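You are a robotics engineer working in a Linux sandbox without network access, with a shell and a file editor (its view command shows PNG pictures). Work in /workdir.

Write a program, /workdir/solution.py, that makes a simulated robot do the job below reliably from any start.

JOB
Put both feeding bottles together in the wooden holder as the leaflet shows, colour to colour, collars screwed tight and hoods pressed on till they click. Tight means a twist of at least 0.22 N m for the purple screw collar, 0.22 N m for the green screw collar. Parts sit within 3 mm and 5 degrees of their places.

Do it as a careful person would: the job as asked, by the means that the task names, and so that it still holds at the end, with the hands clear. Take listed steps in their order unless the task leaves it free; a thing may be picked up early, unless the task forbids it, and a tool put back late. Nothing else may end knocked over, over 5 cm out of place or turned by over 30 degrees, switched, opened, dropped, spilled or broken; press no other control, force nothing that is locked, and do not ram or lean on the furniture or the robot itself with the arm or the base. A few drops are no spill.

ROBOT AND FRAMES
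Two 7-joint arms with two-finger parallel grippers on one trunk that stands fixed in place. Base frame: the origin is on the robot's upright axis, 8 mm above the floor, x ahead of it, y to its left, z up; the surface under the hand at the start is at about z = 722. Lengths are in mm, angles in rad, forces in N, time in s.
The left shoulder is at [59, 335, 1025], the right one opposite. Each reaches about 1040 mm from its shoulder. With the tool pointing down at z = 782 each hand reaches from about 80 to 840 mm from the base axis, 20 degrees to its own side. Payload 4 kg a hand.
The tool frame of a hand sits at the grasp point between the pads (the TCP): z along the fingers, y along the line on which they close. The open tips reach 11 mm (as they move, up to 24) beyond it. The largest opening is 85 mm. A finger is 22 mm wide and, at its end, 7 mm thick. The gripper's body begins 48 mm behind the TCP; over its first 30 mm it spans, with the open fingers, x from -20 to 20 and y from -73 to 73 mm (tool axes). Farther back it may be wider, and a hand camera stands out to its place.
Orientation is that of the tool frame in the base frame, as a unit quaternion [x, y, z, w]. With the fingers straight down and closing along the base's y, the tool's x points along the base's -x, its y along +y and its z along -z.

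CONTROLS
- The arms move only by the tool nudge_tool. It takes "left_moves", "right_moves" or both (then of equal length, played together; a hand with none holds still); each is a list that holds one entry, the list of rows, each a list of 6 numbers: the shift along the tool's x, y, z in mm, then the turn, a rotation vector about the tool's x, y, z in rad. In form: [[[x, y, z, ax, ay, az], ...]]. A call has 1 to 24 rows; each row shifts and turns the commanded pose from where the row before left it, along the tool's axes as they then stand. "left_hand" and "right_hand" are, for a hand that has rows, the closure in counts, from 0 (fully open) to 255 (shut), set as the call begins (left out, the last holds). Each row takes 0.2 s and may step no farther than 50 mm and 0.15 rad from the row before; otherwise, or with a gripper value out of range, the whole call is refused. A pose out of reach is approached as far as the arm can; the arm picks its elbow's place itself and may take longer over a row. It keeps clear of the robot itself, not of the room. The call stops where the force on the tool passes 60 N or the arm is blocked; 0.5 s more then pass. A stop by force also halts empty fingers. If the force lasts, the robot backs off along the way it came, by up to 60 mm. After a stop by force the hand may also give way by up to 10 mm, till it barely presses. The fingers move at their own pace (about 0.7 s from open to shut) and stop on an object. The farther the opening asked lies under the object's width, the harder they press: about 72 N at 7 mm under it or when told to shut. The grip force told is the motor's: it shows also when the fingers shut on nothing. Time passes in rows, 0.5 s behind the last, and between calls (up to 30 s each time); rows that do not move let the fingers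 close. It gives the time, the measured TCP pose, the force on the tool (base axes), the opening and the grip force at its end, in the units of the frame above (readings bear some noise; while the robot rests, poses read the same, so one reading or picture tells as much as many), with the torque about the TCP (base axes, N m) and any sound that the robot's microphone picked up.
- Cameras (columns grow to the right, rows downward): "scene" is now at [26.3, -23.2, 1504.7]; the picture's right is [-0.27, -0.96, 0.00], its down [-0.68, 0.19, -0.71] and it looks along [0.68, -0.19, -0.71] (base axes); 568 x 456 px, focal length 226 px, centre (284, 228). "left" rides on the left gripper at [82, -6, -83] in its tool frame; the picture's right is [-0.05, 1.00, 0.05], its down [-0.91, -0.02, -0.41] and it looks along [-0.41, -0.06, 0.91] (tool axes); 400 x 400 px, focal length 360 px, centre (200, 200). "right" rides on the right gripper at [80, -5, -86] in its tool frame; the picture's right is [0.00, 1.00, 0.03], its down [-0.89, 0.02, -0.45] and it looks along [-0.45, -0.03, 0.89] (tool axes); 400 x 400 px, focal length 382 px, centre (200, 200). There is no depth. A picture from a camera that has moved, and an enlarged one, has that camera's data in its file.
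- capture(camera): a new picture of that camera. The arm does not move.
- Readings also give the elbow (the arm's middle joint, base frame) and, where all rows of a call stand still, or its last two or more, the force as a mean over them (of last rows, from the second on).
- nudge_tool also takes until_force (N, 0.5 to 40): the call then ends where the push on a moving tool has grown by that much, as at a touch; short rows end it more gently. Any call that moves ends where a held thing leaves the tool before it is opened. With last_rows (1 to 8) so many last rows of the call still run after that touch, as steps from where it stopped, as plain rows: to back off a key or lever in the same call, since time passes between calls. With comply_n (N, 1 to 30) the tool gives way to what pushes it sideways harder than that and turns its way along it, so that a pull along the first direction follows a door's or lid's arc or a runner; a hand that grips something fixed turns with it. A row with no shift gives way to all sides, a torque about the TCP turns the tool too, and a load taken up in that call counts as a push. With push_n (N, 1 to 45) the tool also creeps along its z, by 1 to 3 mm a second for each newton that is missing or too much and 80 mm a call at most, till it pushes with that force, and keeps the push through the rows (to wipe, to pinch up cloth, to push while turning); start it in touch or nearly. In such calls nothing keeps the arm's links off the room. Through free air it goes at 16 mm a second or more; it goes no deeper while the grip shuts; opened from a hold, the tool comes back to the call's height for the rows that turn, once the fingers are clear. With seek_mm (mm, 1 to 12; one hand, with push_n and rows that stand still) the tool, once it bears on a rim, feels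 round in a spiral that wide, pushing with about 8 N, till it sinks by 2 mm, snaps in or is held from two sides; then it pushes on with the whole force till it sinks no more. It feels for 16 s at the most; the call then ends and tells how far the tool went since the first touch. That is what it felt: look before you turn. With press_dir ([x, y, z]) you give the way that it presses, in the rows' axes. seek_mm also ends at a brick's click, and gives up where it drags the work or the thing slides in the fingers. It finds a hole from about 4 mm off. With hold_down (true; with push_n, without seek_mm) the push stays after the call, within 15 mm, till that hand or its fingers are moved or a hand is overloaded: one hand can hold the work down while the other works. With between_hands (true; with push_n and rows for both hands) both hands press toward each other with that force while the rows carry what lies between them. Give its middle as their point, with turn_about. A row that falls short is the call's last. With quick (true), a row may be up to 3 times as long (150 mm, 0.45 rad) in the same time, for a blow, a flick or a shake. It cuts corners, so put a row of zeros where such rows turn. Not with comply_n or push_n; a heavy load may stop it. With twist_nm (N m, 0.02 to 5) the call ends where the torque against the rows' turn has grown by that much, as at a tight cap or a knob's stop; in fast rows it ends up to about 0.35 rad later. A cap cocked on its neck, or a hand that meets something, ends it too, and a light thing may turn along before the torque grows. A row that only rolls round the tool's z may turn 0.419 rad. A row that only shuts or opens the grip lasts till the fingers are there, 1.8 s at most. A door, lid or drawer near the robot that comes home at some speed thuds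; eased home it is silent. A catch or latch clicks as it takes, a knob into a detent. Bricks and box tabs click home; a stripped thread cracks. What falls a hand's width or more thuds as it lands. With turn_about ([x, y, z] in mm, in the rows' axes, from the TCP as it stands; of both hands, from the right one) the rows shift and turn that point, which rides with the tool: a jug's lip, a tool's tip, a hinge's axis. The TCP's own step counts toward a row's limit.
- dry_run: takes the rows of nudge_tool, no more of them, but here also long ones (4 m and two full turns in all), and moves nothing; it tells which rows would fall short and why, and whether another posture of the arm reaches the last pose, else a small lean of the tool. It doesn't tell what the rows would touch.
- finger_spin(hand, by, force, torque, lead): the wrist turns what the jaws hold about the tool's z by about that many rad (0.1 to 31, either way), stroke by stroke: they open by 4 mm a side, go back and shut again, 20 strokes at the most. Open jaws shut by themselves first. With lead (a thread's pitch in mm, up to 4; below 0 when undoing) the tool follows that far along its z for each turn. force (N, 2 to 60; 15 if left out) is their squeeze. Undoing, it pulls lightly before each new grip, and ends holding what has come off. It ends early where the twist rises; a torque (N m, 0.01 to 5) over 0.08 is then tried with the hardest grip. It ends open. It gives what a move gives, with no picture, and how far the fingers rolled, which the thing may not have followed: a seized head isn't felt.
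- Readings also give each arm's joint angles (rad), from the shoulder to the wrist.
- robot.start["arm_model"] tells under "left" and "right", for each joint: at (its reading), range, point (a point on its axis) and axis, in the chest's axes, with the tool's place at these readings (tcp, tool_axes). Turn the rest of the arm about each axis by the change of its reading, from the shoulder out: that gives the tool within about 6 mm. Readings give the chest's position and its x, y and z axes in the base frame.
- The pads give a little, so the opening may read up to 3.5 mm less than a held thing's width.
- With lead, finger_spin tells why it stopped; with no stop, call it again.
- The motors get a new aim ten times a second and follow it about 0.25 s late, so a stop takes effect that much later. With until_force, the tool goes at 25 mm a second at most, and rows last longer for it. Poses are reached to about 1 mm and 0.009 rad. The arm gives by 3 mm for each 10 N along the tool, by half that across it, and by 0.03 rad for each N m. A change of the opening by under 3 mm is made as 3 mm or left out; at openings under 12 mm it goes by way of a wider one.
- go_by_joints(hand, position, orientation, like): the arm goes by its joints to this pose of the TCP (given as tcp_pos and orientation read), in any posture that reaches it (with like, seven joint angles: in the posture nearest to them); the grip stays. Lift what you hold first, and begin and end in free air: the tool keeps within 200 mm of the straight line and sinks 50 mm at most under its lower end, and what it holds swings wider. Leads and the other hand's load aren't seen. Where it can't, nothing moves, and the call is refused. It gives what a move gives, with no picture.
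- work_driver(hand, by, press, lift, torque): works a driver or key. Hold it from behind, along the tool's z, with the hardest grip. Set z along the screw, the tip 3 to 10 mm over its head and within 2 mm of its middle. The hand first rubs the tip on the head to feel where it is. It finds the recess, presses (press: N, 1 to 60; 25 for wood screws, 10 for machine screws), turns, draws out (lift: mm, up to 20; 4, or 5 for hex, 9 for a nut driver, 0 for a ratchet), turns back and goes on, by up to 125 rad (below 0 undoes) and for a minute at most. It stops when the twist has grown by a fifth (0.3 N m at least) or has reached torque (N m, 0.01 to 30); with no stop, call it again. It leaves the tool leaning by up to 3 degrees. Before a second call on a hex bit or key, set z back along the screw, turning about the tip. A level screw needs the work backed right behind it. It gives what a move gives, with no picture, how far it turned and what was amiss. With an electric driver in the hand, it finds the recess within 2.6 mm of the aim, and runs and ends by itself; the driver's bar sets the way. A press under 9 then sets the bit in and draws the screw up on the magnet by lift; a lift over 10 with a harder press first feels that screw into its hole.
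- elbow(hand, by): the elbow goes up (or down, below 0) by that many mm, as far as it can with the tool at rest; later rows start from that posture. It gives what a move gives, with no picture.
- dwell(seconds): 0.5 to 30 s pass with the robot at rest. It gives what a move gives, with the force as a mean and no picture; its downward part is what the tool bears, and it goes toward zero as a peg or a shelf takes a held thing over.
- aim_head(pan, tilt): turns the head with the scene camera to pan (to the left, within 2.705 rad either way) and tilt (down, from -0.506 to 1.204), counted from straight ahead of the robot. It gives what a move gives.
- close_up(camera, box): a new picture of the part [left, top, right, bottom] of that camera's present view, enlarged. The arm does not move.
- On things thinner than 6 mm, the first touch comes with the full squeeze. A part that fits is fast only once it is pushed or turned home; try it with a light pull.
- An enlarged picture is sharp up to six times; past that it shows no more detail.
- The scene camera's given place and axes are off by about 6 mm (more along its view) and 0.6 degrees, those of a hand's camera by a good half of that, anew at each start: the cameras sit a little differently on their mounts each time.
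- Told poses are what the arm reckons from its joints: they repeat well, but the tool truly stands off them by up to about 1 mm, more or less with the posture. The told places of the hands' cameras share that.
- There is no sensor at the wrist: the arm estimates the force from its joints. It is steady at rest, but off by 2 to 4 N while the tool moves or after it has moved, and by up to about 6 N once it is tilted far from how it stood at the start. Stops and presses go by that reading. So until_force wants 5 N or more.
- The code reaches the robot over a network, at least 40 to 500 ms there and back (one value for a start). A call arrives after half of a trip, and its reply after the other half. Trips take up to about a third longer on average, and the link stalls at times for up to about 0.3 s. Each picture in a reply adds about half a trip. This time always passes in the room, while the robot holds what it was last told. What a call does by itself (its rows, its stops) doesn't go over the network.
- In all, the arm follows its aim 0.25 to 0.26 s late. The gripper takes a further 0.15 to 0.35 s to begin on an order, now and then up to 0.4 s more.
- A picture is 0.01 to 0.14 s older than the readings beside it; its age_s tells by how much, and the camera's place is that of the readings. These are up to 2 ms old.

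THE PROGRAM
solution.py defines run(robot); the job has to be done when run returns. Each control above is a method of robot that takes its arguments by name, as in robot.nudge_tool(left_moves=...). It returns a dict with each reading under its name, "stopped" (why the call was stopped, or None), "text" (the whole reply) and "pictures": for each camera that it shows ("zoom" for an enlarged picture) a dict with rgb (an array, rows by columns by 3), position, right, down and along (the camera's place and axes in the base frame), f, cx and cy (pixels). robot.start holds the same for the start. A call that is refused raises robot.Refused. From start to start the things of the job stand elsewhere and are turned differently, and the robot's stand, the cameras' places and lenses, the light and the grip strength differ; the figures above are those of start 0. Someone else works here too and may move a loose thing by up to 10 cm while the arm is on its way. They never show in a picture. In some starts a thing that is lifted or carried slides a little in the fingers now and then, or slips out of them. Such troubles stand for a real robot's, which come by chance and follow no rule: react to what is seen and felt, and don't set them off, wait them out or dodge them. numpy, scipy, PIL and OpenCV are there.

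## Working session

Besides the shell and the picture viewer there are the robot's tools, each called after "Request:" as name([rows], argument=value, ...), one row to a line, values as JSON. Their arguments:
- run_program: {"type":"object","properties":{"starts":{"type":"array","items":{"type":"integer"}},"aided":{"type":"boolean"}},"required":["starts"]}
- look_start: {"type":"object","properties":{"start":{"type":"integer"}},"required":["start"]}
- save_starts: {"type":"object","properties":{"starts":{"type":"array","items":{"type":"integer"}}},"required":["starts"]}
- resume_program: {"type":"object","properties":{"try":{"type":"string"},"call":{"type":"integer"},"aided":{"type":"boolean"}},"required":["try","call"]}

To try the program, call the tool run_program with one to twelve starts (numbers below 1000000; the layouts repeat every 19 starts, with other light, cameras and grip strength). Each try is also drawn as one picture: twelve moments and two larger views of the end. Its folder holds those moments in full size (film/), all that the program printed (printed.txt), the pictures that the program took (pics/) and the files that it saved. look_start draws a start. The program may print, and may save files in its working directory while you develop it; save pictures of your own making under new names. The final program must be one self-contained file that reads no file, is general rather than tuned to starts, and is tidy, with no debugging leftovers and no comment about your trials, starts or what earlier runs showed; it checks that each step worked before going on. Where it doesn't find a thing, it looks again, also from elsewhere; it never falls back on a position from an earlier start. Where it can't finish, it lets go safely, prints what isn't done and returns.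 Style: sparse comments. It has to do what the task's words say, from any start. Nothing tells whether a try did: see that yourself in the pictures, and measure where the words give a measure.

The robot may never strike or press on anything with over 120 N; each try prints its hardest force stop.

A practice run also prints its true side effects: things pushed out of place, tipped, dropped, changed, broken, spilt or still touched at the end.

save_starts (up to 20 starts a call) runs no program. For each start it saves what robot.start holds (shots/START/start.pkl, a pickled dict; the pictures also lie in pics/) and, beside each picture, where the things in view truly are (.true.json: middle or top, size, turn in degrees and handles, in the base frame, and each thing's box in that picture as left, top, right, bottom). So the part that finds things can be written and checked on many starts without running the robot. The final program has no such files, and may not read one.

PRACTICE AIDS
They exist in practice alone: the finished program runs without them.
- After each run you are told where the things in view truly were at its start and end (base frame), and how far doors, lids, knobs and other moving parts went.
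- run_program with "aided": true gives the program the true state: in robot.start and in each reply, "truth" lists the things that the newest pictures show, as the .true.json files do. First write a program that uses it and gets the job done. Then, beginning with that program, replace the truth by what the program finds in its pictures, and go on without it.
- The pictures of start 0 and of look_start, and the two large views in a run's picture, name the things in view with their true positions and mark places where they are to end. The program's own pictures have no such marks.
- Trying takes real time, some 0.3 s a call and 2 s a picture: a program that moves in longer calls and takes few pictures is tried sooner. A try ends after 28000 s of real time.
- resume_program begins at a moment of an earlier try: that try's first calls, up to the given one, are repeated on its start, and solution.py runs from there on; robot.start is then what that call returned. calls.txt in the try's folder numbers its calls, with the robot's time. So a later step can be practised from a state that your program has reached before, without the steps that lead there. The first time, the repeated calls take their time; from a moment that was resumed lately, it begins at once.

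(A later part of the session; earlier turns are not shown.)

```bash
cd /workdir && cat src/d_find.py src/e_table.py; sed -n 88,270p src/g_plan.py | head -c 9000
```

```text
# ---------------------------------------------------------------- finding parts

# Log red/green, log blue/green and log brightness, each less that of the leaflet's paper.
TINTS = [("white", 0.02, -0.05, -0.05), ("wood", 0.17, -0.34, -0.36), ("wood", 0.15, -0.46, -0.4),
         ("purple", 0.32, 0.59, -0.6), ("purple", 0.12, 0.33, -0.53), ("blue", -0.56, 0.32, -0.53),
         ("green", -0.74, -0.37, -0.74), ("green", -0.42, -0.2, -0.62)]
SHADES = [("grey", -0.07, 0.06, -0.3), ("dark", -0.04, 0.06, -1.3)]
PAINTS = {"holder": "wood", "teat": "wood", "insert": "white", "tube": "blue"}
# The leans at which a part comes to rest when it has fallen over.
FALLEN = {"bottle": [1.571], "insert": [1.13, 2.2, np.pi], "tube": [1.534], "teat": [1.876],
          "collar": [1.571, np.pi], "hood": [1.571, 2.08, np.pi]}
HEADINGS = np.arange(24) * np.pi / 12
ASKEW = freedom((5, 5, 5), (0.1, 0.1, 0.1))


def disc(radius):
    return cv2.getStructuringElement(cv2.MORPH_ELLIPSE, (2 * max(1, int(radius)) + 1,) * 2)


def grown(mask, radius):
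    return cv2.dilate(mask.astype(np.uint8), disc(radius)) > 0


def opened(mask, radius):
    return cv2.morphologyEx(mask.astype(np.uint8), cv2.MORPH_OPEN, disc(radius)) > 0


def blobs(mask, least):
    """The pixels (x, y) of each connected patch of at least that area, the largest first."""
    count, labels, stats, _ = cv2.connectedComponentsWithStats(mask.astype(np.uint8))
    large = [k for k in range(1, count) if stats[k, cv2.CC_STAT_AREA] >= least]
    return sorted((np.argwhere(labels == k)[:, ::-1] for k in large), key=len, reverse=True)


def tints(rgb):
    r, g, b = np.log(cv2.GaussianBlur(rgb, (0, 0), 0.8).astype(np.float32) + 8).transpose(2, 0, 1)
    return np.stack([r - g, b - g, (r + g + b) / 3], axis=-1)


def paints(tint, top, hue_only=False):
    """A mask for each paint. `tint` is a picture less the table top's tint, `top` that tint less the paper's."""
    palette = [("table", *top), ("table", *(top - [0, 0, 0.4]))] + TINTS + SHADES * (not hue_only)
    weights = np.float32([1, 1, 0 if hue_only else 0.1])
    nearest = np.argmin([(tint + np.float32(top - t[1:])) ** 2 @ weights for t in palette], axis=0)
    names = np.array([t[0] for t in palette])
    return {name: (names == name)[nearest] for name in set(names)}


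def paint_share(view, painted, body, screens):
    """How much of a body's visible paint shows in the right colour."""
    quads = body.world(body.shape.patches(painted=True))
    facing = np.cross(quads[:, 3] - quads[:, 1], quads[:, 2] - quads[:, 0]).repeat(2, axis=0) / 4
    points = ([[3, 1, 1, 3], [1, 3, 3, 1]] @ quads).reshape(-1, 3) / 8 + 0.3 * unit(facing)
    areas = np.sum(facing * unit(view.eye - points), axis=1) - 0.1 * np.linalg.norm(facing, axis=1)
    seen = (areas > 0) & view.shows(view.project(points))
    for screen in (body, *screens):
        seen &= ~screen.hides(points, view.eye)
    x, y = (view.project(points[seen]) + 0.5).astype(int).T
    return (areas[seen] @ painted[PAINTS.get(body.kind, body.colour)][y, x] + 25) / (areas[seen].sum() + 25)


class Sighting:
    """A view of the table with its pixels sorted by colour."""

    def __init__(self, view, table):
        self.view, self.table = view, table
        tint, bare = tints(view.rgb), table.bare_points()
        self.bare = bare[view.shows(view.project(bare))]
        self.tint = tint - np.median(self.sample(tint, self.bare), axis=0)
        self.painted = paints(self.tint, table.tint)
        self.grain = view.mm_per_pixel(self.bare.mean(axis=0))

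    def sample(self, image, points):
        x, y = np.moveaxis(np.clip(self.view.project(points) + 0.5, 0, self.view.size - 1).astype(int), -1, 0)
        return image[y, x]

    def top_tint(self):
        """The table top's tint less that of the leaflet, which is the largest pale thing on it."""
        tint = self.sample(self.tint, self.bare)
        pale = tint[(tint[:, 0] > 0.06) & (abs(tint[:, 1] + 0.2) < 0.23) & (tint[:, 2] > 0.1)]
        return -np.median(pale, axis=0) if len(pale) > 80 else self.table.tint

    def covered(self, bodies):
        mask = np.zeros(self.tint.shape[:2], bool)
        for body in bodies:
            mask |= self.view.mask(body)
        return mask

    def paint_area(self, body):
        return self.painted[PAINTS.get(body.kind, body.colour)][self.view.mask(body, True)].sum() * self.grain ** 2

    def rim(self):
        """The outline of the table top."""
        top = blobs(opened(self.painted["table"], 8 / self.grain), 1)[0]
        return self.view.on_plane(cv2.convexHull(top.astype(np.int32))[:, 0], self.table.z)[:, :2].astype(np.float32)

    def paper(self):
        """Where the leaflet is, whose pictures look like the parts."""
        table, mask = self.table, np.zeros(self.tint.shape[:2], np.uint8)
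        for blob in blobs(opened(self.painted["white"], 2 / self.grain), 4000 / self.grain ** 2):
            inside = [p for p in blob[::len(blob) // 1500 + 1] if table.inset(self.view.on_plane(p, table.z)) > 40]
            if len(inside) > 2:
                cv2.fillConvexPoly(mask, cv2.convexHull(np.int32(inside)), 1)
        return mask > 0

    def matched(self, evidence, body, pixel, reach):
        """How well a body's colour agrees with the evidence within `reach` mm of a pixel, and the body there."""
        view, z = self.view, body.middle[2]
        body = body.posed(body.p + view.on_plane(pixel, z) - body.middle)
        fine = view.mm_per_pixel(body.middle)
        half = int((1.3 * body.span + 6) / fine)
        blank = np.zeros((2 * half + 1, 2 * half + 1, 3), np.uint8)
        patch = View(blank, view.eye, view.axes, view.f, view.centre - pixel + half)
        inner = patch.mask(body, painted=True)
        # A tube stands only in something, which hides its foot.
        sunk = body.kind == "tube" and body.lean < 0.1
        if sunk:
            low, high = patch.project(np.array([body.at(30), body.top]))
            inner &= (np.dstack(np.indices(inner.shape)[::-1]) - low) @ (high - low) > 0
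        around = grown(inner, 5 / fine) & ~grown(inner, 1)
        pattern = inner / (inner.sum() + 1) - 0.5 * around / (around.sum() + 1)
        reach = int(reach / fine)
        window = cv2.getRectSubPix(evidence, (2 * (half + reach) + 1,) * 2, tuple(map(float, pixel)))
        _, merit, _, where = cv2.minMaxLoc(cv2.matchTemplate(window, pattern.astype(np.float32), cv2.TM_CCORR))
        body = body.posed(body.p + view.on_plane(pixel + where - reach, z) - body.middle)
        if sunk:
            beside = np.array([body.at(30) + 14 * level(a) for a in HEADINGS])
            merit += 0.15 - 0.7 * self.sample(self.painted["table"], beside).mean()
        return merit, body

    def find(self, wanted, known):
        """Bodies of the wanted sorts, the clearest first. The known ones explain what they cover."""
        table, paper, wanted, found = self.table, self.paper(), list(wanted), []
        covered = grown(self.covered(known) | opened(self.painted["blue"], 20 / self.grain), 2 / self.grain)
        for bar, paint in itertools.product((1.5, 1.25, 1.0, 0.85), ("wood", *COLOURS, "blue", "white")):
            painted = self.painted[paint]
            for blob in blobs(opened(painted & ~covered, 1), 90 / self.grain ** 2):
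                sorts = {s for s in wanted if PAINTS.get(s[0], s[1]) == paint}
                if not sorts or table.inset(self.view.on_plane(blob.mean(axis=0), table.z + 30)) < -30:
                    continue
                evidence = np.where(covered, 0, np.where(painted, 1, -0.6)).astype(np.float32)
                evidence[[0, -1]] = evidence[:, [0, -1]] = 0
                reach = 25 + min(np.ptp(blob, axis=0).max() * self.grain / 2, 60)
                trials = [self.matched(evidence, b, blob.mean(axis=0), reach)
                          for s in sorts for b in table.poses(*s, fallen=bar < 1.5)]
                trials = [(merit, b) for merit, b in trials if merit > bar - 0.6 and table.inset(b.middle) > 0
                          and not self.sample(paper, b.top if b.kind == "holder" else b.p)]
                trials.sort(key=lambda t: 0.3 * (t[1].lean > 0.3) - t[0])
                trials = [(merit, fit(self.view, b, sliding(b, 6, 0.5), known + found, search=6, reach=4))
                          for merit, b in trials[:5]]
                merits = [merit + b.score - 0.12 * (b.lean > 0.3) for merit, b in trials]
                if trials and max(merits) > bar:
                    body = trials[np.argmax(merits)][1]
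                    wanted.remove(body.sort)
                    found.append(body)
                    covered |= grown(self.view.mask(body), 2 / self.grain)
        return found

    def hints(self, kind, colour):
        """Rough poses of a part that may lie anyhow, also on other things: a list for each patch of its colour."""
        table, paint = self.table, PAINTS.get(kind, colour)
        part = Body(kind, UP * table.z, table.scale, colour=colour)
        others = table.bodies(but=[table.holder])
        alike = [b for b in others if PAINTS.get(b.kind, b.colour) == paint or (b.kind == "bottle" and not colour)]
        wood = self.painted["wood"] & grown(self.view.mask(table.holder), 4 / self.grain)
        # The holder is a little redder than a teat.
        wood &= wood.any() and self.tint[..., 0] > np.median(self.tint[wood, 0]) - 0.045
        known = wood | self.paper() | grown(self.covered(alike), 2 / self.grain)
        strange = opened(self.painted[paint] & ~known, 1)
        evidence = np.where(strange, 1, np.where(self.covered(others), 0, -0.6)).astype(np.float32)
        evidence[[0, -1]] = evidence[:, [0, -1]] = 0
        poses = [body for lean in HEADINGS[:13] for floor in (0, 36, 125, 165)
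                 for body in leaning(part, lean, table.z + floor * table.scale)]
        for blob in [b for b in blobs(strange, 90 / self.grain ** 2) if len(b) < 6000 / self.grain ** 2][:4]:
            trials = sorted((self.matched(evidence, b, blob.mean(axis=0), 30) for b in poses), key=lambda t: -t[0])
            if trials[0][0] > 0.3 and table.inset(trials[0][1].middle) > 0:
                yield [body for _, body in trials[:40]]

    def follow_holder(self):
        """The holder, sought round its last place; the bottles in it may hide much of it."""
        table, old = self.table, self.table.holder
        evidence = np.float32(self.painted["wood"]) - self.painted["table"] - 2 * np.float32(self.paper())
        trials = [self.matched(evidence, b, self.view.project(old.middle), 130) for b in table.poses(*old.sort, False)]
        options = []
        for merit, body in sorted(trials, key=lambda t: -t[0])[:5]:
            screens = [b.seen_from(old.p, old.R).carried(body.p, body.R) for b in table.stacked()]
            body = fit(self.view, body, sliding(body, 6, 0.5), screens, search=10, reach=4)
            options.append((merit + body.score, body))
        return max(options, key=lambda option: option[0])[1]

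    def find_stand(self, tubes, screens):
        """The block that these tubes stand in."""
        table, pitch = self.table, SHAPES["stand"].pitch * self.table.scale
        guesses = [Body("stand", at_height(tube.p, table.z) + level(a) * pitch, table.scale, turn(UP * a))
                   for tube in tubes for a in HEADINGS]
        return clearest(fit(self.view, g, sliding(g, 1, 0.5), screens, reach=5) for g in guesses)


def leaning(body, lean, floor):
    """A body at one lean to all sides, resting on a level."""
    body = body.posed(body.p, turn([0, lean, 0])).resting(floor)
    return [body.turned(turn(UP * a), body.p) for a in np.linspace(0, 2 * np.pi, int(body.span * np.sin(lean)) + 2)[1:]]


def wobbled(match, bodies):
    """The best fit that is reached by tipping some fitted bodies to and fro."""
    for by, keep in ((0.3, 4), (0.15, 3), (0.07, 2)):
        bodies = sorted(bodies, key=lambda body: body.score)[-keep:]
        tipped = [b.turned(turn(b.R @ level(a) * by), b.middle) for b in bodies for a in HEADINGS[::6]]
        bodies += [match(body, ASKEW, search, 3) for body in tipped + bodies for search in (0, 8)]
    return clearest(bodies)


def sliding(body, across, up):
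    """The freedom of a body that rests on something level."""
    spins = isinstance(body.shape, Block) or 0.3 < body.lean < 2.8
    return freedom((across, across, up), (0.004, 0.004, 0.1 * spins))


# ---------------------------------------------------------------- the table

ORDER = ("bottle", "insert", "tube", "teat", "collar", "hood")
# Height of each part's foot over the bottle's foot: as it is put on, and screwed or pressed home.
PUT_ON = {"bottle": 0, "insert": 114, "tube": 44, "teat": 124, "collar": 118, "hood": 129.3}
HOME = {**PUT_ON, "collar": 110.3, "hood": 122.3}
CELL = 10.0
CELLS = np.stack(np.meshgrid(np.arange(200, 1300, CELL), np.arange(-900, 900, CELL), np.arange(0, 500, CELL),
                             indexing="ij"), axis=-1)


def sort_of(kind, colour):
    return kind, None if kind in PAINTS else colour


class Table:
    """What is known of the table and the things on it."""

    def __init__(self):
        self.z, self.scale, self.tint = 728.0, 1.0, np.array([-0.24, 0.17, -0.52])
        self.rim = self.holder = self.stand = self.clutter = None
        self.loose = []
        self.stacks = {colour: [] for colour in COLOURS}

    def bodies(self, but=()):
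        every = [self.holder, self.stand, *self.loose, *self.stacked()]
        return [b for b in every if b and b not in but]

    def stacked(self):
        return [b for stack in self.stacks.values() for b in stack]

    def perched(self, body):
        """Whether a part leans or lies on something other than the table."""
        return body.bottom > self.z + 9 or min(abs(body.lean - lean) for lean in [0, *FALLEN[body.kind]]) > 0.06

    def afloat(self, body, but=()):
        """Whether a pose is one that a part could not stay in, having nothing to lean on."""
        return self.perched(body) and self.clearance(dots(body.surface), but) > 8

    def inset(self, p):
        return cv2.pointPolygonTest(self.rim, (float(p[0]), float(p[1])), True)

    def bare_points(self):
        points = CELLS[::2, ::2, 0].reshape(-1, 3) + UP * self.z
        if self.rim is None:
            return points[(abs(points[:, :2] - [600, -50]) < [170, 400]).all(axis=1)]
        return points[[self.inset(p) > 20 for p in points]]

    def poses(self, kind, colour, fallen):
        """The ways in which a thing may rest on the table."""
        upright = Body(kind, UP * self.z, self.scale, colour=colour)
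        if kind == "holder":
            return [upright.posed(upright.p, turn(UP * a)) for a in HEADINGS / 2]
        poses = [upright.posed(upright.at(SHAPES["stand"].floor)) if kind == "tube" else upright]
        for lean in FALLEN[kind] if fallen else ():
            poses += leaning(upright, lean, self.z)
        return poses

    def hole(self, colour):
        return self.holder.hole(1 if colour == "purple" else -1)

    def seat(self, kind, colour, heights=PUT_ON):
        """Where a part's foot goes."""
        hole, stack = self.hole(colour), self.stacks[colour]
        return at_height(stack[0].p if stack else hole, hole[2] + heights[kind] * self.scale)

    def rim_of(self, colour):
        """The height that a part has to clear on its way to a seat."""
        return max(b.top[2] for b in [self.holder, *self.stacks[colour]])

    def move_holder(self, holder):
        """Takes the holder's new place, with what stands in it. Its x axis starts out to the left."""
        if holder.R[:, 0] @ (self.holder.R[:, 0] if self.holder else [0, 1, 0]) < 0:
            holder = holder.turned(turn(UP * np.pi), holder.p)
        self.holder = holder.posed(at_height(holder.p, self.z), turn(UP * heading(holder.R[:, 0])))
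        for colour in COLOURS:
            self.move_stack(colour, self.hole(colour))

    def move_stack(self, colour, place):
        for body in self.stacks[colour]:
            body.p = at_height(place, body.p[2])

    def missing(self, known):
        sorts = [sort_of(kind, colour) for kind in ORDER for colour in COLOURS]
        for body in known:
            if body.sort in sorts:
                sorts.remove(body.sort)
        return sorts

    def take_in(self, view, held=()):
        """Renews the map from a view of the whole table; what is hidden now stays where it was."""
        self.tint = Sighting(view, self).top_tint()
        sighting = Sighting(view, self)
        self.rim = sighting.rim()
        if self.stacked():
            holder = sighting.follow_holder()
            moved = max(min(length(holder.hole(a) - self.holder.hole(b)) for a in (1, -1)) for b in (1, -1))
            if holder.score > 0.3 and moved > 6:
                self.move_holder(holder)
        else:
            for holder in sighting.find([("holder", None)], []):
                self.move_holder(holder)
        remembered, self.loose = self.loose, [b for b in self.loose if self.perched(b)]
        known = self.bodies(but=[self.stand])
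        self.loose += sighting.find(self.missing([*known, *held]), known)
        covered = sighting.covered(self.bodies())
        for body in remembered:
            apart = all(length(body.middle - b.middle) > 25 for b in self.loose)
            if apart and body.sort in self.missing([*self.bodies(), *held]) and covered[view.mask(body)].mean() > 0.3:
                self.loose.append(body)
        tubes = [b for b in self.loose if b.kind == "tube" and b.lean < 0.3]
        if tubes:
            stand = sighting.find_stand(tubes, self.bodies(but=[self.stand]))
            self.stand = stand if stand.score > 0.4 else self.stand
        self.map_clutter(sighting)

    def map_clutter(self, sighting):
        """Whatever else stands on the table is taken to fill the space that it hides."""
        other = ~sighting.painted["table"] & ~grown(sighting.covered(self.bodies()), 5 / sighting.grain)
        filled = sighting.sample(opened(other, 24 / sighting.grain), CELLS + UP * self.z)
        filled[..., 0] &= np.array([[self.inset(p) > 10 for p in row] for row in CELLS[:, :, 0]])
        filled = np.logical_and.accumulate(filled & (CELLS[..., 2] < 290), axis=2)
        filled[-1, -1, 0] = True
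        self.clutter = ndimage.distance_transform_edt(~filled) * CELL - CELL / 2

    def clearance(self, balls, but=()):
        """The least gap between balls (x, y, z, radius) and the things on the table."""
        points, radii = balls[:, :3], balls[:, 3]
        cells = (points - CELLS[0, 0, 0] - UP * self.z) / CELL
        gap = (ndimage.map_coordinates(self.clutter, cells.T, order=1, mode="nearest") - radii).min()
        for body in self.bodies(but):
            if (np.linalg.norm(points - body.middle, axis=1) - radii).min() - body.span < min(gap, 80):
                gap = min(gap, (body.distance(points) - radii).min())
        return min(gap, 80)

    def free_spots(self):
        """Some bare places that both hands reach, the best first."""
        def room(spot):
            balls = np.array([[*spot, 25], [*(spot + UP * 110), 55]])
            return min(self.clearance(balls) + 25, self.inset(spot) - 15)

        grid, spots = [np.array([x, y, self.z]) for x in range(420, 721, 20) for y in range(-320, 321, 20)], []
        for spot in sorted(grid, key=lambda spot: 0.1 * length(spot[:2] - [500, 0]) - room(spot)):
            if not spots or (cdist([spot], spots).min() > 70 and room(spot) > 66):
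                spots.append(spot)
        return spots
        return strain + 0.12 * abs(q[6]) + 0.2 * abs(q[4]) + max(0, 18 - gap) ** 2 / 80 + 2 * max(0, 2 - gap)

    def best_yaw(self, hand, body, tilt, but, rise=70.0):
        across = heading(body.R[2])
        ways = [(3 * abs(roll), across + half + roll) for half in (0, np.pi) for roll in (0, -0.2, 0.2, -0.42, 0.42)]
        ways = [(0, yaw) for yaw in HEADINGS] if abs(body.axis[2]) > 0.95 else ways
        return cheapest((cost + self.effort(hand, body, yaw, tilt, but, rise), yaw) for cost, yaw in ways)

    def carry(self, body, goal, beside, rise):
        """The cheapest way to take a body to a goal in one grip: (cost, hand, tilt, yaw there, yaw at the goal)."""
        ways, picks, puts = [], [], []
        for hand, tilt in itertools.product(self.hands, [t for t in TILTS if abs(t) > 1.7 or not overturned(body)]):
            hides_tip = body.kind == "tube" and (0.5 < tilt < 1 or tilt < -0.3)
            failures = sum(h is hand and abs(t - tilt) < 0.25 for h, t in self.tried)
            slant = abs(tilt) + 0.2 * (tilt < 0) + 1.5 * hides_tip + max(0, failures - 1) ** 2 / 2
            pick, yaw = self.best_yaw(hand, body, tilt, [body])
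            put, goal_yaw = self.best_yaw(hand, goal, tilt, [body, *beside], rise)
            ways.append((pick + put + slant, hand, tilt, yaw, goal_yaw))
            picks.append(pick + slant / 2)
            puts.append(put + slant)
        return cheapest(ways), min(picks) + min(puts)

    def stopover(self, body, goal, beside, rise):
        """The way to a bare place where a body can be gripped better for its goal, and the body as it is left there."""
        later = Planner(copy.copy(self.table), self.hands)
        later.table.loose = [b for b in self.table.loose if b is not body]
        options, spots, stands = [(np.inf, np.inf)], later.table.free_spots()[:5], body.kind != "tube"
        for lean in [RIGHTING * overturned(body)] * stands + FALLEN[body.kind]:
            rest = body.posed(body.p, turn([0, lean, 0]))
            for spot in spots:
                upright, there = body.posed(spot, np.eye(3)), rest.posed(rest.p + spot - rest.middle).resting(spot[2])
                for stop in [there.turned(turn(UP * a), spot) for a in (HEADINGS[::3] if 0 < lean < 3 else [0])]:
                    way = self.carry(body, stop, [], 70)[0]
                    if way[0] < cheapest(options)[0]:
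                        onward = later.carry(stop if lean > RIGHTING else upright, goal, beside, rise)[0][0]
                        if lean > RIGHTING and stands:
                            onward = min(onward, 2 + later.carry(stop, upright, [], 70)[0][0])
                        options.append((way[0] + min(onward, 20), *way, stop))
                if cheapest(options)[0] < 4 + 2 * body.lean:
                    return cheapest(options)[1:]
            if cheapest(options)[0] < 14:
                break
        return cheapest(options)[1:]

    def dragging(self, body):
        """How shut finger tips, behind a body or on it, draw it to a freer place: (hand, place, axes, shift)."""
        table, options = self.table, [(np.inf,)]
        for a, behind in itertools.product(HEADINGS[::2], (True, False)):
            way = level(a)
            places = [body.middle + far * way for far in (15, 50)]
            room = sum(min(45, table.clearance(dots(place), [body])) for place in places)
            cost = 0.2 * length(places[1][:2] - [560, 0]) - room - 8 * behind
            back = ((body.middle - body.surface) @ way).max() + 16 if behind else -5
            for hand, tilt, yaw in itertools.product(self.hands, (0, 0.3, 0.6, 0.9), HEADINGS[::3]):
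                R, shift = tool_axes(yaw, tilt), (50 + 10 * behind) * way
                p = body.middle - back * way - lowest_tip(R)
                poses = [(place, R, hand.joints(place, R)) for place in (p + 4 * UP, p + 60 * UP, p + shift + 4 * UP)]
                if cost + 8 * tilt > cheapest(options)[0] or any(q is None for _, _, q in poses):
                    continue
                gap = min(table.clearance(hand.balls(*pose, 0), [body]) for pose in poses)
                if gap > -8 and not (behind and min(table.clearance(hand.balls(*pose, 0)) for pose in poses[:2]) < 0):
                    options.append((cost + 8 * tilt + 4 * max(0, 6 - gap), hand, p, R, shift))
        if len(options) == 1 or (body.kind in ("bottle", "tube") and body.lean < 0.3):
            raise Trouble(f"the {body.kind} is out of reach")
        return cheapest(options)[1:]

    def vantage(self, hand, p, R, body):
        """A pose near (p, R) from which the hand's camera sees as much as it can of a body."""
        others, options = self.table.bodies(but=[body]), [(np.inf,)]
        sideways = [np.zeros(3)] + [level(a) * r for r in (30, 60) for a in HEADINGS[::3]]
        sights = [hand.lens.eye + far * np.array([x, y, 1]) @ hand.lens.axes
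                  for x in (-0.25, 0, 0.25) for y in (-0.2, 0.1, 0.35) for far in (200, 270, 340)]
        places = [p + UP * up + side for up in (0, 35, 70, 120) for side in sideways]
        for nod, spin in itertools.product((0, -0.3, -0.6, 0.3), (0, 0.5, -0.5)):
            axes = turn(UP * spin) @ R @ turn([0, nod, 0])
            for place in places + [body.middle - axes @ sight for sight in sights]:
                near_edge = max(0, min(110, self.table.inset(p)) - self.table.inset(place)) if hand.held else 0
                detour = 0.002 * (length(place - p) + near_edge) + 0.7 * abs(nod) + 0.4 * abs(spin)
                q = hand.joints(place, axes) if detour < cheapest(options)[0] else None
                if q is None or self.gap(hand, place, axes, q) < 12:
                    continue
                view = hand.camera(place, axes)
                end_on = max(0, 0.25 - angle(view.eye - body.middle, body.axis)) * (body.kind in ("bottle", "hood"))
                shown = share_shown(view, body, hand.screens(place, axes) + others)
                options.append((1 - shown + end_on + detour, place, axes))
        if len(options) == 1:
            raise Trouble(f"there is no clear view of the {body.kind}")
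        return cheapest(options)[1:]

    def path(self, hand, p, R):
        """Three poses that lead to (p, R) over whatever stands between, and the posture at the second; or None."""
        def raised(place, axes, z):
            place = at_height(place, max(place[2], z))
            inward = -level(heading(place - axes[:, 2] * LINKS[2] - hand.shoulder))
            places = (place + inward * d for d in (0, 15, -15, 30, -30, 60, -60, 100, 150))
            return next(((v, axes) for v in places if hand.joints(v, axes) is not None), None)

        options = [(-3, None)]
        for z in min(p[2], hand.p[2]) + np.arange(0, 330, 30):
            poses = [raised(hand.p, hand.R, 0), raised(hand.p, hand.R, z), raised(p, R, z), (p, R)]
            if None in poses or hand.joints(p, R) is None:
                continue
            qs = [hand.joints(*pose, like) for pose, like in zip(poses, [hand.q] * 2 + [hand.joints(p, R)] * 2)]
            gaps = []
            for k, straight in enumerate((True, False, True)):
                n = int(abs(qs[k + 1] - qs[k]) @ [25, 20, 0, 15, 8, 8, 3]) + 2
                for q, place in zip(np.linspace(qs[k], qs[k + 1], n), np.linspace(poses[k][0], poses[k + 1][0], n)):
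                    joints, axes = hand.chain(q)
                    gaps.append(self.gap(hand, *((place, poses[k][1]) if straight else (joints[-1], axes)), q))
            if min(gaps) > min(25, gaps[0] - 1, gaps[-1] - 1):
                return *poses[1:], qs[2]
            options.append((-min(gaps), (*poses[1:], qs[2])))
        return cheapest(options)[1]

    def screwing(self, stack):
        """How a collar is best turned: cost, (hand, first yaw, tilt, stroke), the other hand's (yaw, tilt)."""
        bottle, collar = (b.posed(b.p, np.eye(3)) for b in (stack[0], stack[-1]))
        yaws = np.arange(48) * np.pi / 24

        def grips(hand, body, tilt, rise, low=None):
            for yaw in yaws:
                cost = self.effort(hand, body, yaw, tilt, stack, rise, low, SNUG)
                p, R = grasp_pose(body, yaw, tilt, low)
                balls = hand.balls(p, R, hand.joints(p, R), width_of(body) + SNUG) if cost < 12 else None
                yield cost, (yaw, tilt), balls

        def crowding(balls, others):
            gap = 15 if balls is None or others is None else ball_gap(balls, others)
            return max(0, 15 - gap) ** 2 / 15

        options = [(np.inf, None, None)]
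        for hand in self.hands:
            helper = self.other(hand)
            holds = [g for tilt in (1.1, 1.25, 1.4, 1.55) for g in grips(helper, bottle, tilt, 130, STEADY_AT)]
            holds = sorted((g for g in holds if g[0] < 12), key=lambda g: g[0]) + [(25, None, None)]
            for tilt in TILTS[:9]:
                turns = list(grips(hand, collar, tilt, 65))
                for cost, hold, holding in holds:
          
```

Request:
run_program(starts=[400,401,402,403,404,405,406,407,408,409])

```text
start 400: the program ran to its end; ended at 1090 s after 635 calls; force stops 0; side effects: none; picture: runs/052_start400/film.png
truly, at the start (base frame, mm): bottle holder middle [652.0, -223.0, 741.0], turned 103.0 degrees; purple feeding bottle middle [846.0, -485.0, 782.0], turned -159.0 degrees; vent insert middle [539.0, 9.0, 734.0], turned -45.0 degrees; vent tube middle [783.0, 205.0, 777.0], turned -17.0 degrees; latex teat middle [747.0, -266.0, 746.0], turned -39.0 degrees; green feeding bottle middle [636.0, 215.0, 782.0], turned 92.0 degrees; vent insert middle [542.0, -391.0, 734.0], turned 79.0 degrees; vent tube middle [758.0, 165.0, 777.0], turned 129.0 degrees; latex teat middle [498.0, 281.0, 746.0], turned 151.0 degrees; purple screw collar middle [475.0, 73.0, 733.0], turned -77.0 degrees; purple bottle hood middle [656.0, 0.0, 750.0], turned -172.0 degrees; green screw collar middle [462.0, -345.0, 733.0], turned -68.0 degrees; green bottle hood middle [605.0, 347.0, 750.0], turned 25.0 degrees; tube stand middle [771.0, 185.0, 741.0], turned -122.0 degrees
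truly, at the end (base frame, mm): bottle holder middle [652.0, -224.0, 741.0], turned 102.0 degrees; purple feeding bottle middle [643.0, -177.0, 792.0], turned -176.0 degrees; vent insert middle [643.0, -177.0, 851.0], turned -60.0 degrees; vent tube middle [643.0, -177.0, 823.0], turned -55.0 degrees; green feeding bottle middle [663.0, -270.0, 792.0], turned 45.0 degrees; vent tube middle [663.0, -269.0, 823.0], turned 108.0 degrees; latex teat middle [643.0, -177.0, 873.0], turned 114.0 degrees; purple screw collar middle [643.0, -177.0, 847.0], turned -41.0 degrees; purple bottle hood middle [643.0, -177.0, 875.0], turned 175.0 degrees; green screw collar middle [663.0, -270.0, 847.0], turned -5.0 degrees; green bottle hood middle [663.0, -270.0, 875.0], turned -39.0 degrees
Both bottles are put together.

start 401: the program ran to its end; ended at 1093 s after 548 calls; force stops 0; side effects: none; picture: runs/052_start401/film.png
truly, at the start (base frame, mm): bottle holder middle [701.0, -307.0, 751.0], turned 97.0 degrees; purple feeding bottle middle [500.0, 247.0, 791.0], turned -92.0 degrees; vent insert middle [783.0, 171.0, 743.0], turned 25.0 degrees; latex teat middle [537.0, -115.0, 755.0], turned 6.0 degrees; green feeding bottle middle [583.0, -537.0, 791.0], turned 170.0 degrees; vent insert middle [510.0, -38.0, 743.0], turned -46.0 degrees; vent tube middle [707.0, 300.0, 786.0], turned -128.0 degrees; latex teat middle [631.0, -78.0, 755.0], turned -176.0 degrees; purple screw collar middle [628.0, 14.0, 743.0], turned 172.0 degrees; purple bottle hood middle [566.0, 258.0, 759.0], turned 109.0 degrees; green screw collar middle [466.0, -257.0, 743.0], turned -172.0 degrees; green bottle hood middle [676.0, 204.0, 759.0], turned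 -51.0 degrees; tube stand middle [707.0, 323.0, 751.0], turned -92.0 degrees
truly, at the end (base frame, mm): bottle holder middle [699.0, -303.0, 751.0], turned 72.0 degrees; purple feeding bottle middle [714.0, -258.0, 800.0], turned -152.0 degrees; vent insert middle [714.0, -258.0, 859.0], turned -31.0 degrees; latex teat middle [676.0, -282.0, 778.0], turned 94.0 degrees; green feeding bottle middle [684.0, -348.0, 800.0], turned -134.0 degrees; vent insert middle [684.0, -347.0, 859.0], turned -73.0 degrees; vent tube middle [684.0, -347.0, 831.0], turned -162.0 degrees; latex teat middle [715.0, -258.0, 880.0], turned 153.0 degrees; purple screw collar middle [628.0, 14.0, 743.0], turned 172.0 degrees; purple bottle hood middle [566.0, 258.0, 759.0], turned 109.0 degrees; green screw collar middle [466.0, -257.0, 743.0], turned -172.0 degrees; green bottle hood middle [676.0, 204.0, 759.0], turned -51.0 degrees
While placing the green bottle: the right hand was stopped on its way: stopped (right hand): the held thing left the tool; the commanded pose is now the measured one
While placing the teat of the green bottle: the teat did not come up with the hand
While placing the teat of the green bottle: the teat is not in its seat
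While placing the teat of the green bottle: the teat is out of reach
While placing the teat of the green bottle: the teat is out of reach
While placing the teat of the green bottle: the teat is out of reach
While placing the teat of the green bottle: the teat is out of reach
While placing the teat of the green bottle: the teat is out of reach
While placing the teat of the green bottle: the teat is out of reach
While placing the teat of the green bottle: the teat is out of reach
While placing the teat of the green bottle: the teat is out of reach
Not done: placing the teat of the green bottle, fastening the teat of the green bottle, placing the purple collar, fastening the purple collar, placing the green collar, fastening the green collar, placing the purple hood, fastening the purple hood, placing the green hood, fastening the green hood, checking the finished bottles

start 402: the program ran to its end; ended at 1094 s after 545 calls; force stops 0; side effects: none; picture: runs/052_start402/film.png
truly, at the start (base frame, mm): bottle holder middle [540.0, -209.0, 749.0], turned -89.0 degrees; purple feeding bottle middle [439.0, -144.0, 795.0], turned 158.0 degrees; vent insert middle [392.0, -377.0, 740.0], turned -158.0 degrees; vent tube middle [770.0, 190.0, 790.0], turned -157.0 degrees; latex teat middle [693.0, -280.0, 754.0], turned -55.0 degrees; green feeding bottle middle [388.0, -501.0, 795.0], turned -64.0 degrees; vent insert middle [384.0, -299.0, 740.0], turned 84.0 degrees; vent tube middle [795.0, 142.0, 790.0], turned 108.0 degrees; latex teat middle [647.0, -508.0, 754.0], turned 162.0 degrees; purple screw collar middle [558.0, 230.0, 740.0], turned -94.0 degrees; purple bottle hood middle [476.0, 56.0, 758.0], turned -102.0 degrees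; green screw collar middle [703.0, -98.0, 740.0], turned 72.0 degrees; green bottle hood middle [636.0, 43.0, 758.0], turned -101.0 degrees; tube stand middle [783.0, 166.0, 749.0], turned -63.0 degrees; leaflet middle [891.0, -153.0, 857.0], turned -104.0 degrees
truly, at the end (base frame, mm): bottle holder middle [539.0, -210.0, 749.0], turned -89.0 degrees; purple feeding bottle middle [539.0, -156.0, 806.0], turned 141.0 degrees; vent tube middle [539.0, -156.0, 841.0], turned 172.0 degrees; green feeding bottle middle [541.0, -264.0, 806.0], turned -23.0 degrees; vent tube middle [541.0, -264.0, 841.0], turned 76.0 degrees; purple screw collar middle [539.0, -156.0, 868.0], turned 132.0 degrees; purple bottle hood middle [539.0, -156.0, 900.0], turned -127.0 degrees; green bottle hood middle [541.0, -264.0, 900.0], turned -119.0 degrees
Both bottles are put together.

start 403: the program ran to its end; ended at 1103 s after 655 calls; force stops 0; side effects: none; picture: runs/052_start403/film.png
truly, at the start (base frame, mm): bottle holder middle [688.0, -16.0, 756.0], turned 12.0 degrees; purple feeding bottle middle [550.0, 350.0, 797.0], turned 112.0 degrees; vent insert middle [776.0, 202.0, 748.0], turned 18.0 degrees; vent tube middle [668.0, 181.0, 792.0], turned -78.0 degrees; latex teat middle [715.0, 343.0, 760.0], turned 41.0 degrees; green feeding bottle middle [619.0, -260.0, 797.0], turned 9.0 degrees; vent insert middle [669.0, -153.0, 748.0], turned 37.0 degrees; vent tube middle [703.0, 147.0, 792.0], turned -9.0 degrees; latex teat middle [576.0, 250.0, 760.0], turned -83.0 degrees; purple screw collar middle [639.0, -371.0, 747.0], turned -122.0 degrees; purple bottle hood middle [515.0, -193.0, 764.0], turned 128.0 degrees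; green screw collar middle [488.0, 103.0, 747.0], turned -151.0 degrees; green bottle hood middle [721.0, -267.0, 764.0], turned -157.0 degrees; tube stand middle [685.0, 164.0, 756.0], turned -44.0 degrees
truly, at the end (base frame, mm): bottle holder middle [688.0, -16.0, 756.0], turned 12.0 degrees; purple feeding bottle middle [735.0, -6.0, 807.0], turned 36.0 degrees; vent insert middle [735.0, -6.0, 868.0], turned 39.0 degrees; vent tube middle [735.0, -6.0, 839.0], turned -82.0 degrees; latex teat middle [735.0, -5.0, 891.0], turned 9.0 degrees; green feeding bottle middle [641.0, -27.0, 807.0], turned 37.0 degrees; vent insert middle [641.0, -27.0, 868.0], turned 46.0 degrees; vent tube middle [641.0, -27.0, 839.0], turned -29.0 degrees; latex teat middle [641.0, -27.0, 891.0], turned -106.0 degrees; purple screw collar middle [735.0, -6.0, 864.0], turned -173.0 degrees; purple bottle hood middle [735.0, -6.0, 893.0], turned 140.0 degrees; green screw collar middle [641.0, -27.0, 864.0], turned 142.0 degrees; green bottle hood middle [641.0, -27.0, 893.0], turned -131.0 degrees
While placing the teat of the green bottle: the teat is not where it was seen
Both bottles are put together.

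start 404: the program ran to its end; ended at 994 s after 590 calls; force stops 0; side effects: none; picture: runs/052_start404/film.png
truly, at the start (base frame, mm): bottle holder middle [577.0, -165.0, 755.0], turned -96.0 degrees; purple feeding bottle middle [826.0, 186.0, 795.0], turned 74.0 degrees; vent insert middle [541.0, 45.0, 747.0], turned -25.0 degrees; vent tube middle [713.0, 236.0, 791.0], turned 14.0 degrees; latex teat middle [511.0, 92.0, 760.0], turned -84.0 degrees; green feeding bottle middle [436.0, -475.0, 795.0], turned -138.0 degrees; vent insert middle [451.0, -297.0, 747.0], turned 121.0 degrees; vent tube middle [725.0, 191.0, 791.0], turned 168.0 degrees; latex teat middle [608.0, -297.0, 760.0], turned 142.0 degrees; purple screw collar middle [578.0, 255.0, 747.0], turned -128.0 degrees; purple bottle hood middle [724.0, 75.0, 763.0], turned 81.0 degrees; green screw collar middle [448.0, -129.0, 747.0], turned 115.0 degrees; green bottle hood middle [533.0, -429.0, 763.0], turned -18.0 degrees
truly, at the end (base frame, mm): bottle holder middle [576.0, -164.0, 755.0], turned -97.0 degrees; purple feeding bottle middle [581.0, -117.0, 805.0], turned 40.0 degrees; green feeding bottle middle [571.0, -210.0, 805.0], turned -97.0 degrees; purple bottle hood middle [581.0, -117.0, 887.0], turned 52.0 degrees; green bottle hood middle [571.0, -210.0, 887.0], turned 15.0 degrees
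Both bottles are put together.

start 405: the program ran to its end; ended at 993 s after 585 calls; force stops 0; side effects: none; picture: runs/052_start405/film.png
truly, at the start (base frame, mm): bottle holder middle [605.0, -58.0, 740.0], turned -171.0 degrees; purple feeding bottle middle [504.0, 461.0, 784.0], turned -8.0 degrees; vent insert middle [463.0, 113.0, 732.0], turned 160.0 degrees; vent tube middle [629.0, 451.0, 779.0], turned -43.0 degrees; latex teat middle [616.0, 135.0, 745.0], turned 94.0 degrees; green feeding bottle middle [569.0, -302.0, 784.0], turned 152.0 degrees; vent insert middle [653.0, -181.0, 732.0], turned -28.0 degrees; vent tube middle [628.0, 399.0, 779.0], turned 32.0 degrees; latex teat middle [718.0, -238.0, 745.0], turned 155.0 degrees; purple screw collar middle [491.0, 260.0, 731.0], turned -28.0 degrees; purple bottle hood middle [619.0, 268.0, 749.0], turned -35.0 degrees; green screw collar middle [636.0, -315.0, 731.0], turned -73.0 degrees; green bottle hood middle [686.0, 264.0, 749.0], turned 60.0 degrees; tube stand middle [628.0, 425.0, 740.0], turned -91.0 degrees
truly, at the end (base frame, mm): bottle holder middle [603.0, -59.0, 740.0], turned -171.0 degrees; purple feeding bottle middle [654.0, -51.0, 795.0], turned -61.0 degrees; vent tube middle [654.0, -51.0, 829.0], turned -139.0 degrees; green feeding bottle middle [553.0, -66.0, 795.0], turned -179.0 degrees; vent tube middle [553.0, -67.0, 829.0], turned -10.0 degrees; purple screw collar middle [654.0, -51.0, 855.0], turned 52.0 degrees; purple bottle hood middle [654.0, -51.0, 886.0], turned -66.0 degrees; green screw collar middle [553.0, -66.0, 855.0], turned 72.0 degrees; green bottle hood middle [553.0, -66.0, 886.0], turned 18.0 degrees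; tube stand middle [628.0, 425.0, 740.0], turned -91.0 degrees
Both bottles are put together.

start 406: the program ran to its end; ended at 1315 s after 733 calls; force stops 0; side effects: none; picture: runs/052_start406/film.png
truly, at the start (base frame, mm): bottle holder middle [710.0, -29.0, 748.0], turned 74.0 degrees; purple feeding bottle middle [620.0, -274.0, 792.0], turned -118.0 degrees; vent insert middle [652.0, -529.0, 739.0], turned 89.0 degrees; vent tube middle [703.0, 216.0, 787.0], turned 163.0 degrees; latex teat middle [538.0, -273.0, 753.0], turned -83.0 degrees; green feeding bottle middle [874.0, 155.0, 792.0], turned -2.0 degrees; vent insert middle [525.0, -404.0, 739.0], turned -24.0 degrees; vent tube middle [698.0, 164.0, 787.0], turned 150.0 degrees; latex teat middle [482.0, -205.0, 753.0], turned -178.0 degrees; purple screw collar middle [791.0, -218.0, 739.0], turned -127.0 degrees; purple bottle hood middle [623.0, 65.0, 757.0], turned -27.0 degrees; green screw collar middle [530.0, 162.0, 739.0], turned 133.0 degrees; green bottle hood middle [486.0, -522.0, 757.0], turned -72.0 degrees
truly, at the end (base frame, mm): bottle holder middle [707.0, -29.0, 748.0], turned 75.0 degrees; purple feeding bottle middle [720.0, 21.0, 803.0], turned -104.0 degrees; vent tube middle [721.0, 21.0, 837.0], turned 162.0 degrees; latex teat middle [694.0, -79.0, 893.0], turned -32.0 degrees; green feeding bottle middle [694.0, -80.0, 803.0], turned 24.0 degrees; vent tube middle [694.0, -80.0, 838.0], turned 113.0 degrees; latex teat middle [721.0, 21.0, 893.0], turned -137.0 degrees; purple bottle hood middle [720.0, 21.0, 896.0], turned -14.0 degrees; green screw collar middle [694.0, -80.0, 864.0], turned -52.0 degrees; green bottle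 hood middle [694.0, -80.0, 895.0], turned 15.0 degrees
While placing the purple bottle: the right hand was stopped on its way: stopped (right hand): the held thing left the tool; the commanded pose is now the measured one
While placing the green bottle: the left hand was stopped on its way: stopped (left hand): the held thing left the tool; the commanded pose is now the measured one
While placing the green bottle: the left hand was stopped on its way
While placing the teat of the purple bottle: the teat is not where it was seen
Both bottles are put together.

start 407: the program ran to its end; ended at 1074 s after 630 calls; force stops 0; side effects: none; picture: runs/052_start407/film.png
truly, at the start (base frame, mm): bottle holder middle [632.0, -6.0, 747.0], turned 167.0 degrees; purple feeding bottle middle [555.0, 95.0, 787.0], turned 70.0 degrees; vent insert middle [578.0, 287.0, 739.0], turned -62.0 degrees; vent tube middle [689.0, 383.0, 782.0], turned 2.0 degrees; latex teat middle [871.0, -347.0, 751.0], turned 46.0 degrees; green feeding bottle middle [645.0, 142.0, 787.0], turned 67.0 degrees; vent insert middle [612.0, -296.0, 739.0], turned -1.0 degrees; vent tube middle [691.0, 336.0, 782.0], turned -28.0 degrees; latex teat middle [475.0, 71.0, 751.0], turned 131.0 degrees; purple screw collar middle [537.0, 359.0, 739.0], turned 53.0 degrees; purple bottle hood middle [932.0, -222.0, 755.0], turned -163.0 degrees; green screw collar middle [485.0, -190.0, 739.0], turned 168.0 degrees; green bottle hood middle [679.0, 266.0, 755.0], turned 137.0 degrees; tube stand middle [690.0, 359.0, 747.0], turned -88.0 degrees
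truly, at the end (base frame, mm): bottle holder middle [634.0, -6.0, 747.0], turned 167.0 degrees; purple feeding bottle middle [589.0, 4.0, 796.0], turned 69.0 degrees; vent insert middle [589.0, 4.0, 855.0], turned -93.0 degrees; vent tube middle [589.0, 4.0, 827.0], turned -60.0 degrees; green feeding bottle middle [679.0, -16.0, 796.0], turned 50.0 degrees; vent tube middle [679.0, -16.0, 827.0], turned -107.0 degrees; purple screw collar middle [589.0, 4.0, 851.0], turned -101.0 degrees; purple bottle hood middle [589.0, 4.0, 878.0], turned -116.0 degrees; green screw collar middle [679.0, -16.0, 851.0], turned 59.0 degrees; green bottle hood middle [679.0, -16.0, 878.0], turned 166.0 degrees
Both bottles are put together.

start 408: the program ran to its end; ended at 1192 s after 578 calls; force stops 0; side effects: none; picture: runs/052_start408/film.png
truly, at the start (base frame, mm): bottle holder middle [506.0, -63.0, 742.0], turned -52.0 degrees; purple feeding bottle middle [657.0, 346.0, 783.0], turned -138.0 degrees; vent insert middle [387.0, -43.0, 735.0], turned 40.0 degrees; vent tube middle [580.0, 199.0, 778.0], turned 103.0 degrees; latex teat middle [501.0, -330.0, 747.0], turned 170.0 degrees; green feeding bottle middle [415.0, -198.0, 783.0], turned -176.0 degrees; vent insert middle [785.0, -312.0, 735.0], turned -178.0 degrees; vent tube middle [568.0, 153.0, 778.0], turned -131.0 degrees; latex teat middle [543.0, -488.0, 747.0], turned 12.0 degrees; purple screw collar middle [464.0, 114.0, 734.0], turned 14.0 degrees; purple bottle hood middle [402.0, 344.0, 751.0], turned 75.0 degrees; green screw collar middle [411.0, 185.0, 734.0], turned -129.0 degrees; green bottle hood middle [343.0, 227.0, 751.0], turned 61.0 degrees;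 tube stand middle [574.0, 176.0, 742.0], turned -105.0 degrees; leaflet middle [742.0, -8.0, 863.0], turned -97.0 degrees
truly, at the end (base frame, mm): bottle holder middle [506.0, -63.0, 742.0], turned -53.0 degrees; purple feeding bottle middle [478.0, -25.0, 792.0], turned 177.0 degrees; vent tube middle [478.0, -25.0, 824.0], turned 32.0 degrees; green feeding bottle middle [535.0, -100.0, 792.0], turned 166.0 degrees; vent tube middle [536.0, -100.0, 824.0], turned -151.0 degrees; purple screw collar middle [478.0, -25.0, 848.0], turned 84.0 degrees; purple bottle hood middle [478.0, -25.0, 876.0], turned 45.0 degrees; green screw collar middle [535.0, -100.0, 848.0], turned -15.0 degrees; green bottle hood middle [535.0, -100.0, 876.0], turned 48.0 degrees
Both bottles are put together.

start 409: the program ran to its end; ended at 1242 s after 633 calls; force stops 0; side effects: none; picture: runs/052_start409/film.png
truly, at the start (base frame, mm): bottle holder middle [668.0, -182.0, 747.0], turned 154.0 degrees; purple feeding bottle middle [568.0, -313.0, 789.0], turned -99.0 degrees; vent insert middle [582.0, -474.0, 739.0], turned -118.0 degrees; vent tube middle [701.0, 233.0, 784.0], turned -43.0 degrees; latex teat middle [739.0, -447.0, 752.0], turned -102.0 degrees; green feeding bottle middle [828.0, -235.0, 789.0], turned 159.0 degrees; vent insert middle [624.0, -368.0, 739.0], turned -4.0 degrees; vent tube middle [677.0, 189.0, 784.0], turned -55.0 degrees; latex teat middle [731.0, 109.0, 752.0], turned -13.0 degrees; purple screw collar middle [609.0, -61.0, 738.0], turned 44.0 degrees; purple bottle hood middle [780.0, -19.0, 756.0], turned 68.0 degrees; green bottle hood middle [602.0, -552.0, 756.0], turned -142.0 degrees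; tube stand middle [689.0, 211.0, 747.0], turned -118.0 degrees
truly, at the end (base frame, mm): bottle holder middle [669.0, -183.0, 747.0], turned 154.0 degrees; purple feeding bottle middle [623.0, -161.0, 799.0], turned -90.0 degrees; vent tube middle [623.0, -160.0, 832.0], turned -80.0 degrees; green feeding bottle middle [714.0, -205.0, 799.0], turned 180.0 degrees; vent tube middle [714.0, -206.0, 832.0], turned -125.0 degrees; latex teat middle [623.0, -161.0, 885.0], turned -51.0 degrees; purple screw collar middle [623.0, -161.0, 858.0], turned 104.0 degrees; purple bottle hood middle [623.0, -161.0, 887.0], turned 66.0 degrees; green screw collar middle [714.0, -205.0, 858.0], turned 45.0 degrees; green bottle hood middle [714.0, -205.0, 887.0], turned -114.0 degrees
While placing the purple hood: the fingers met something beside the hood
Both bottles are put together.
```

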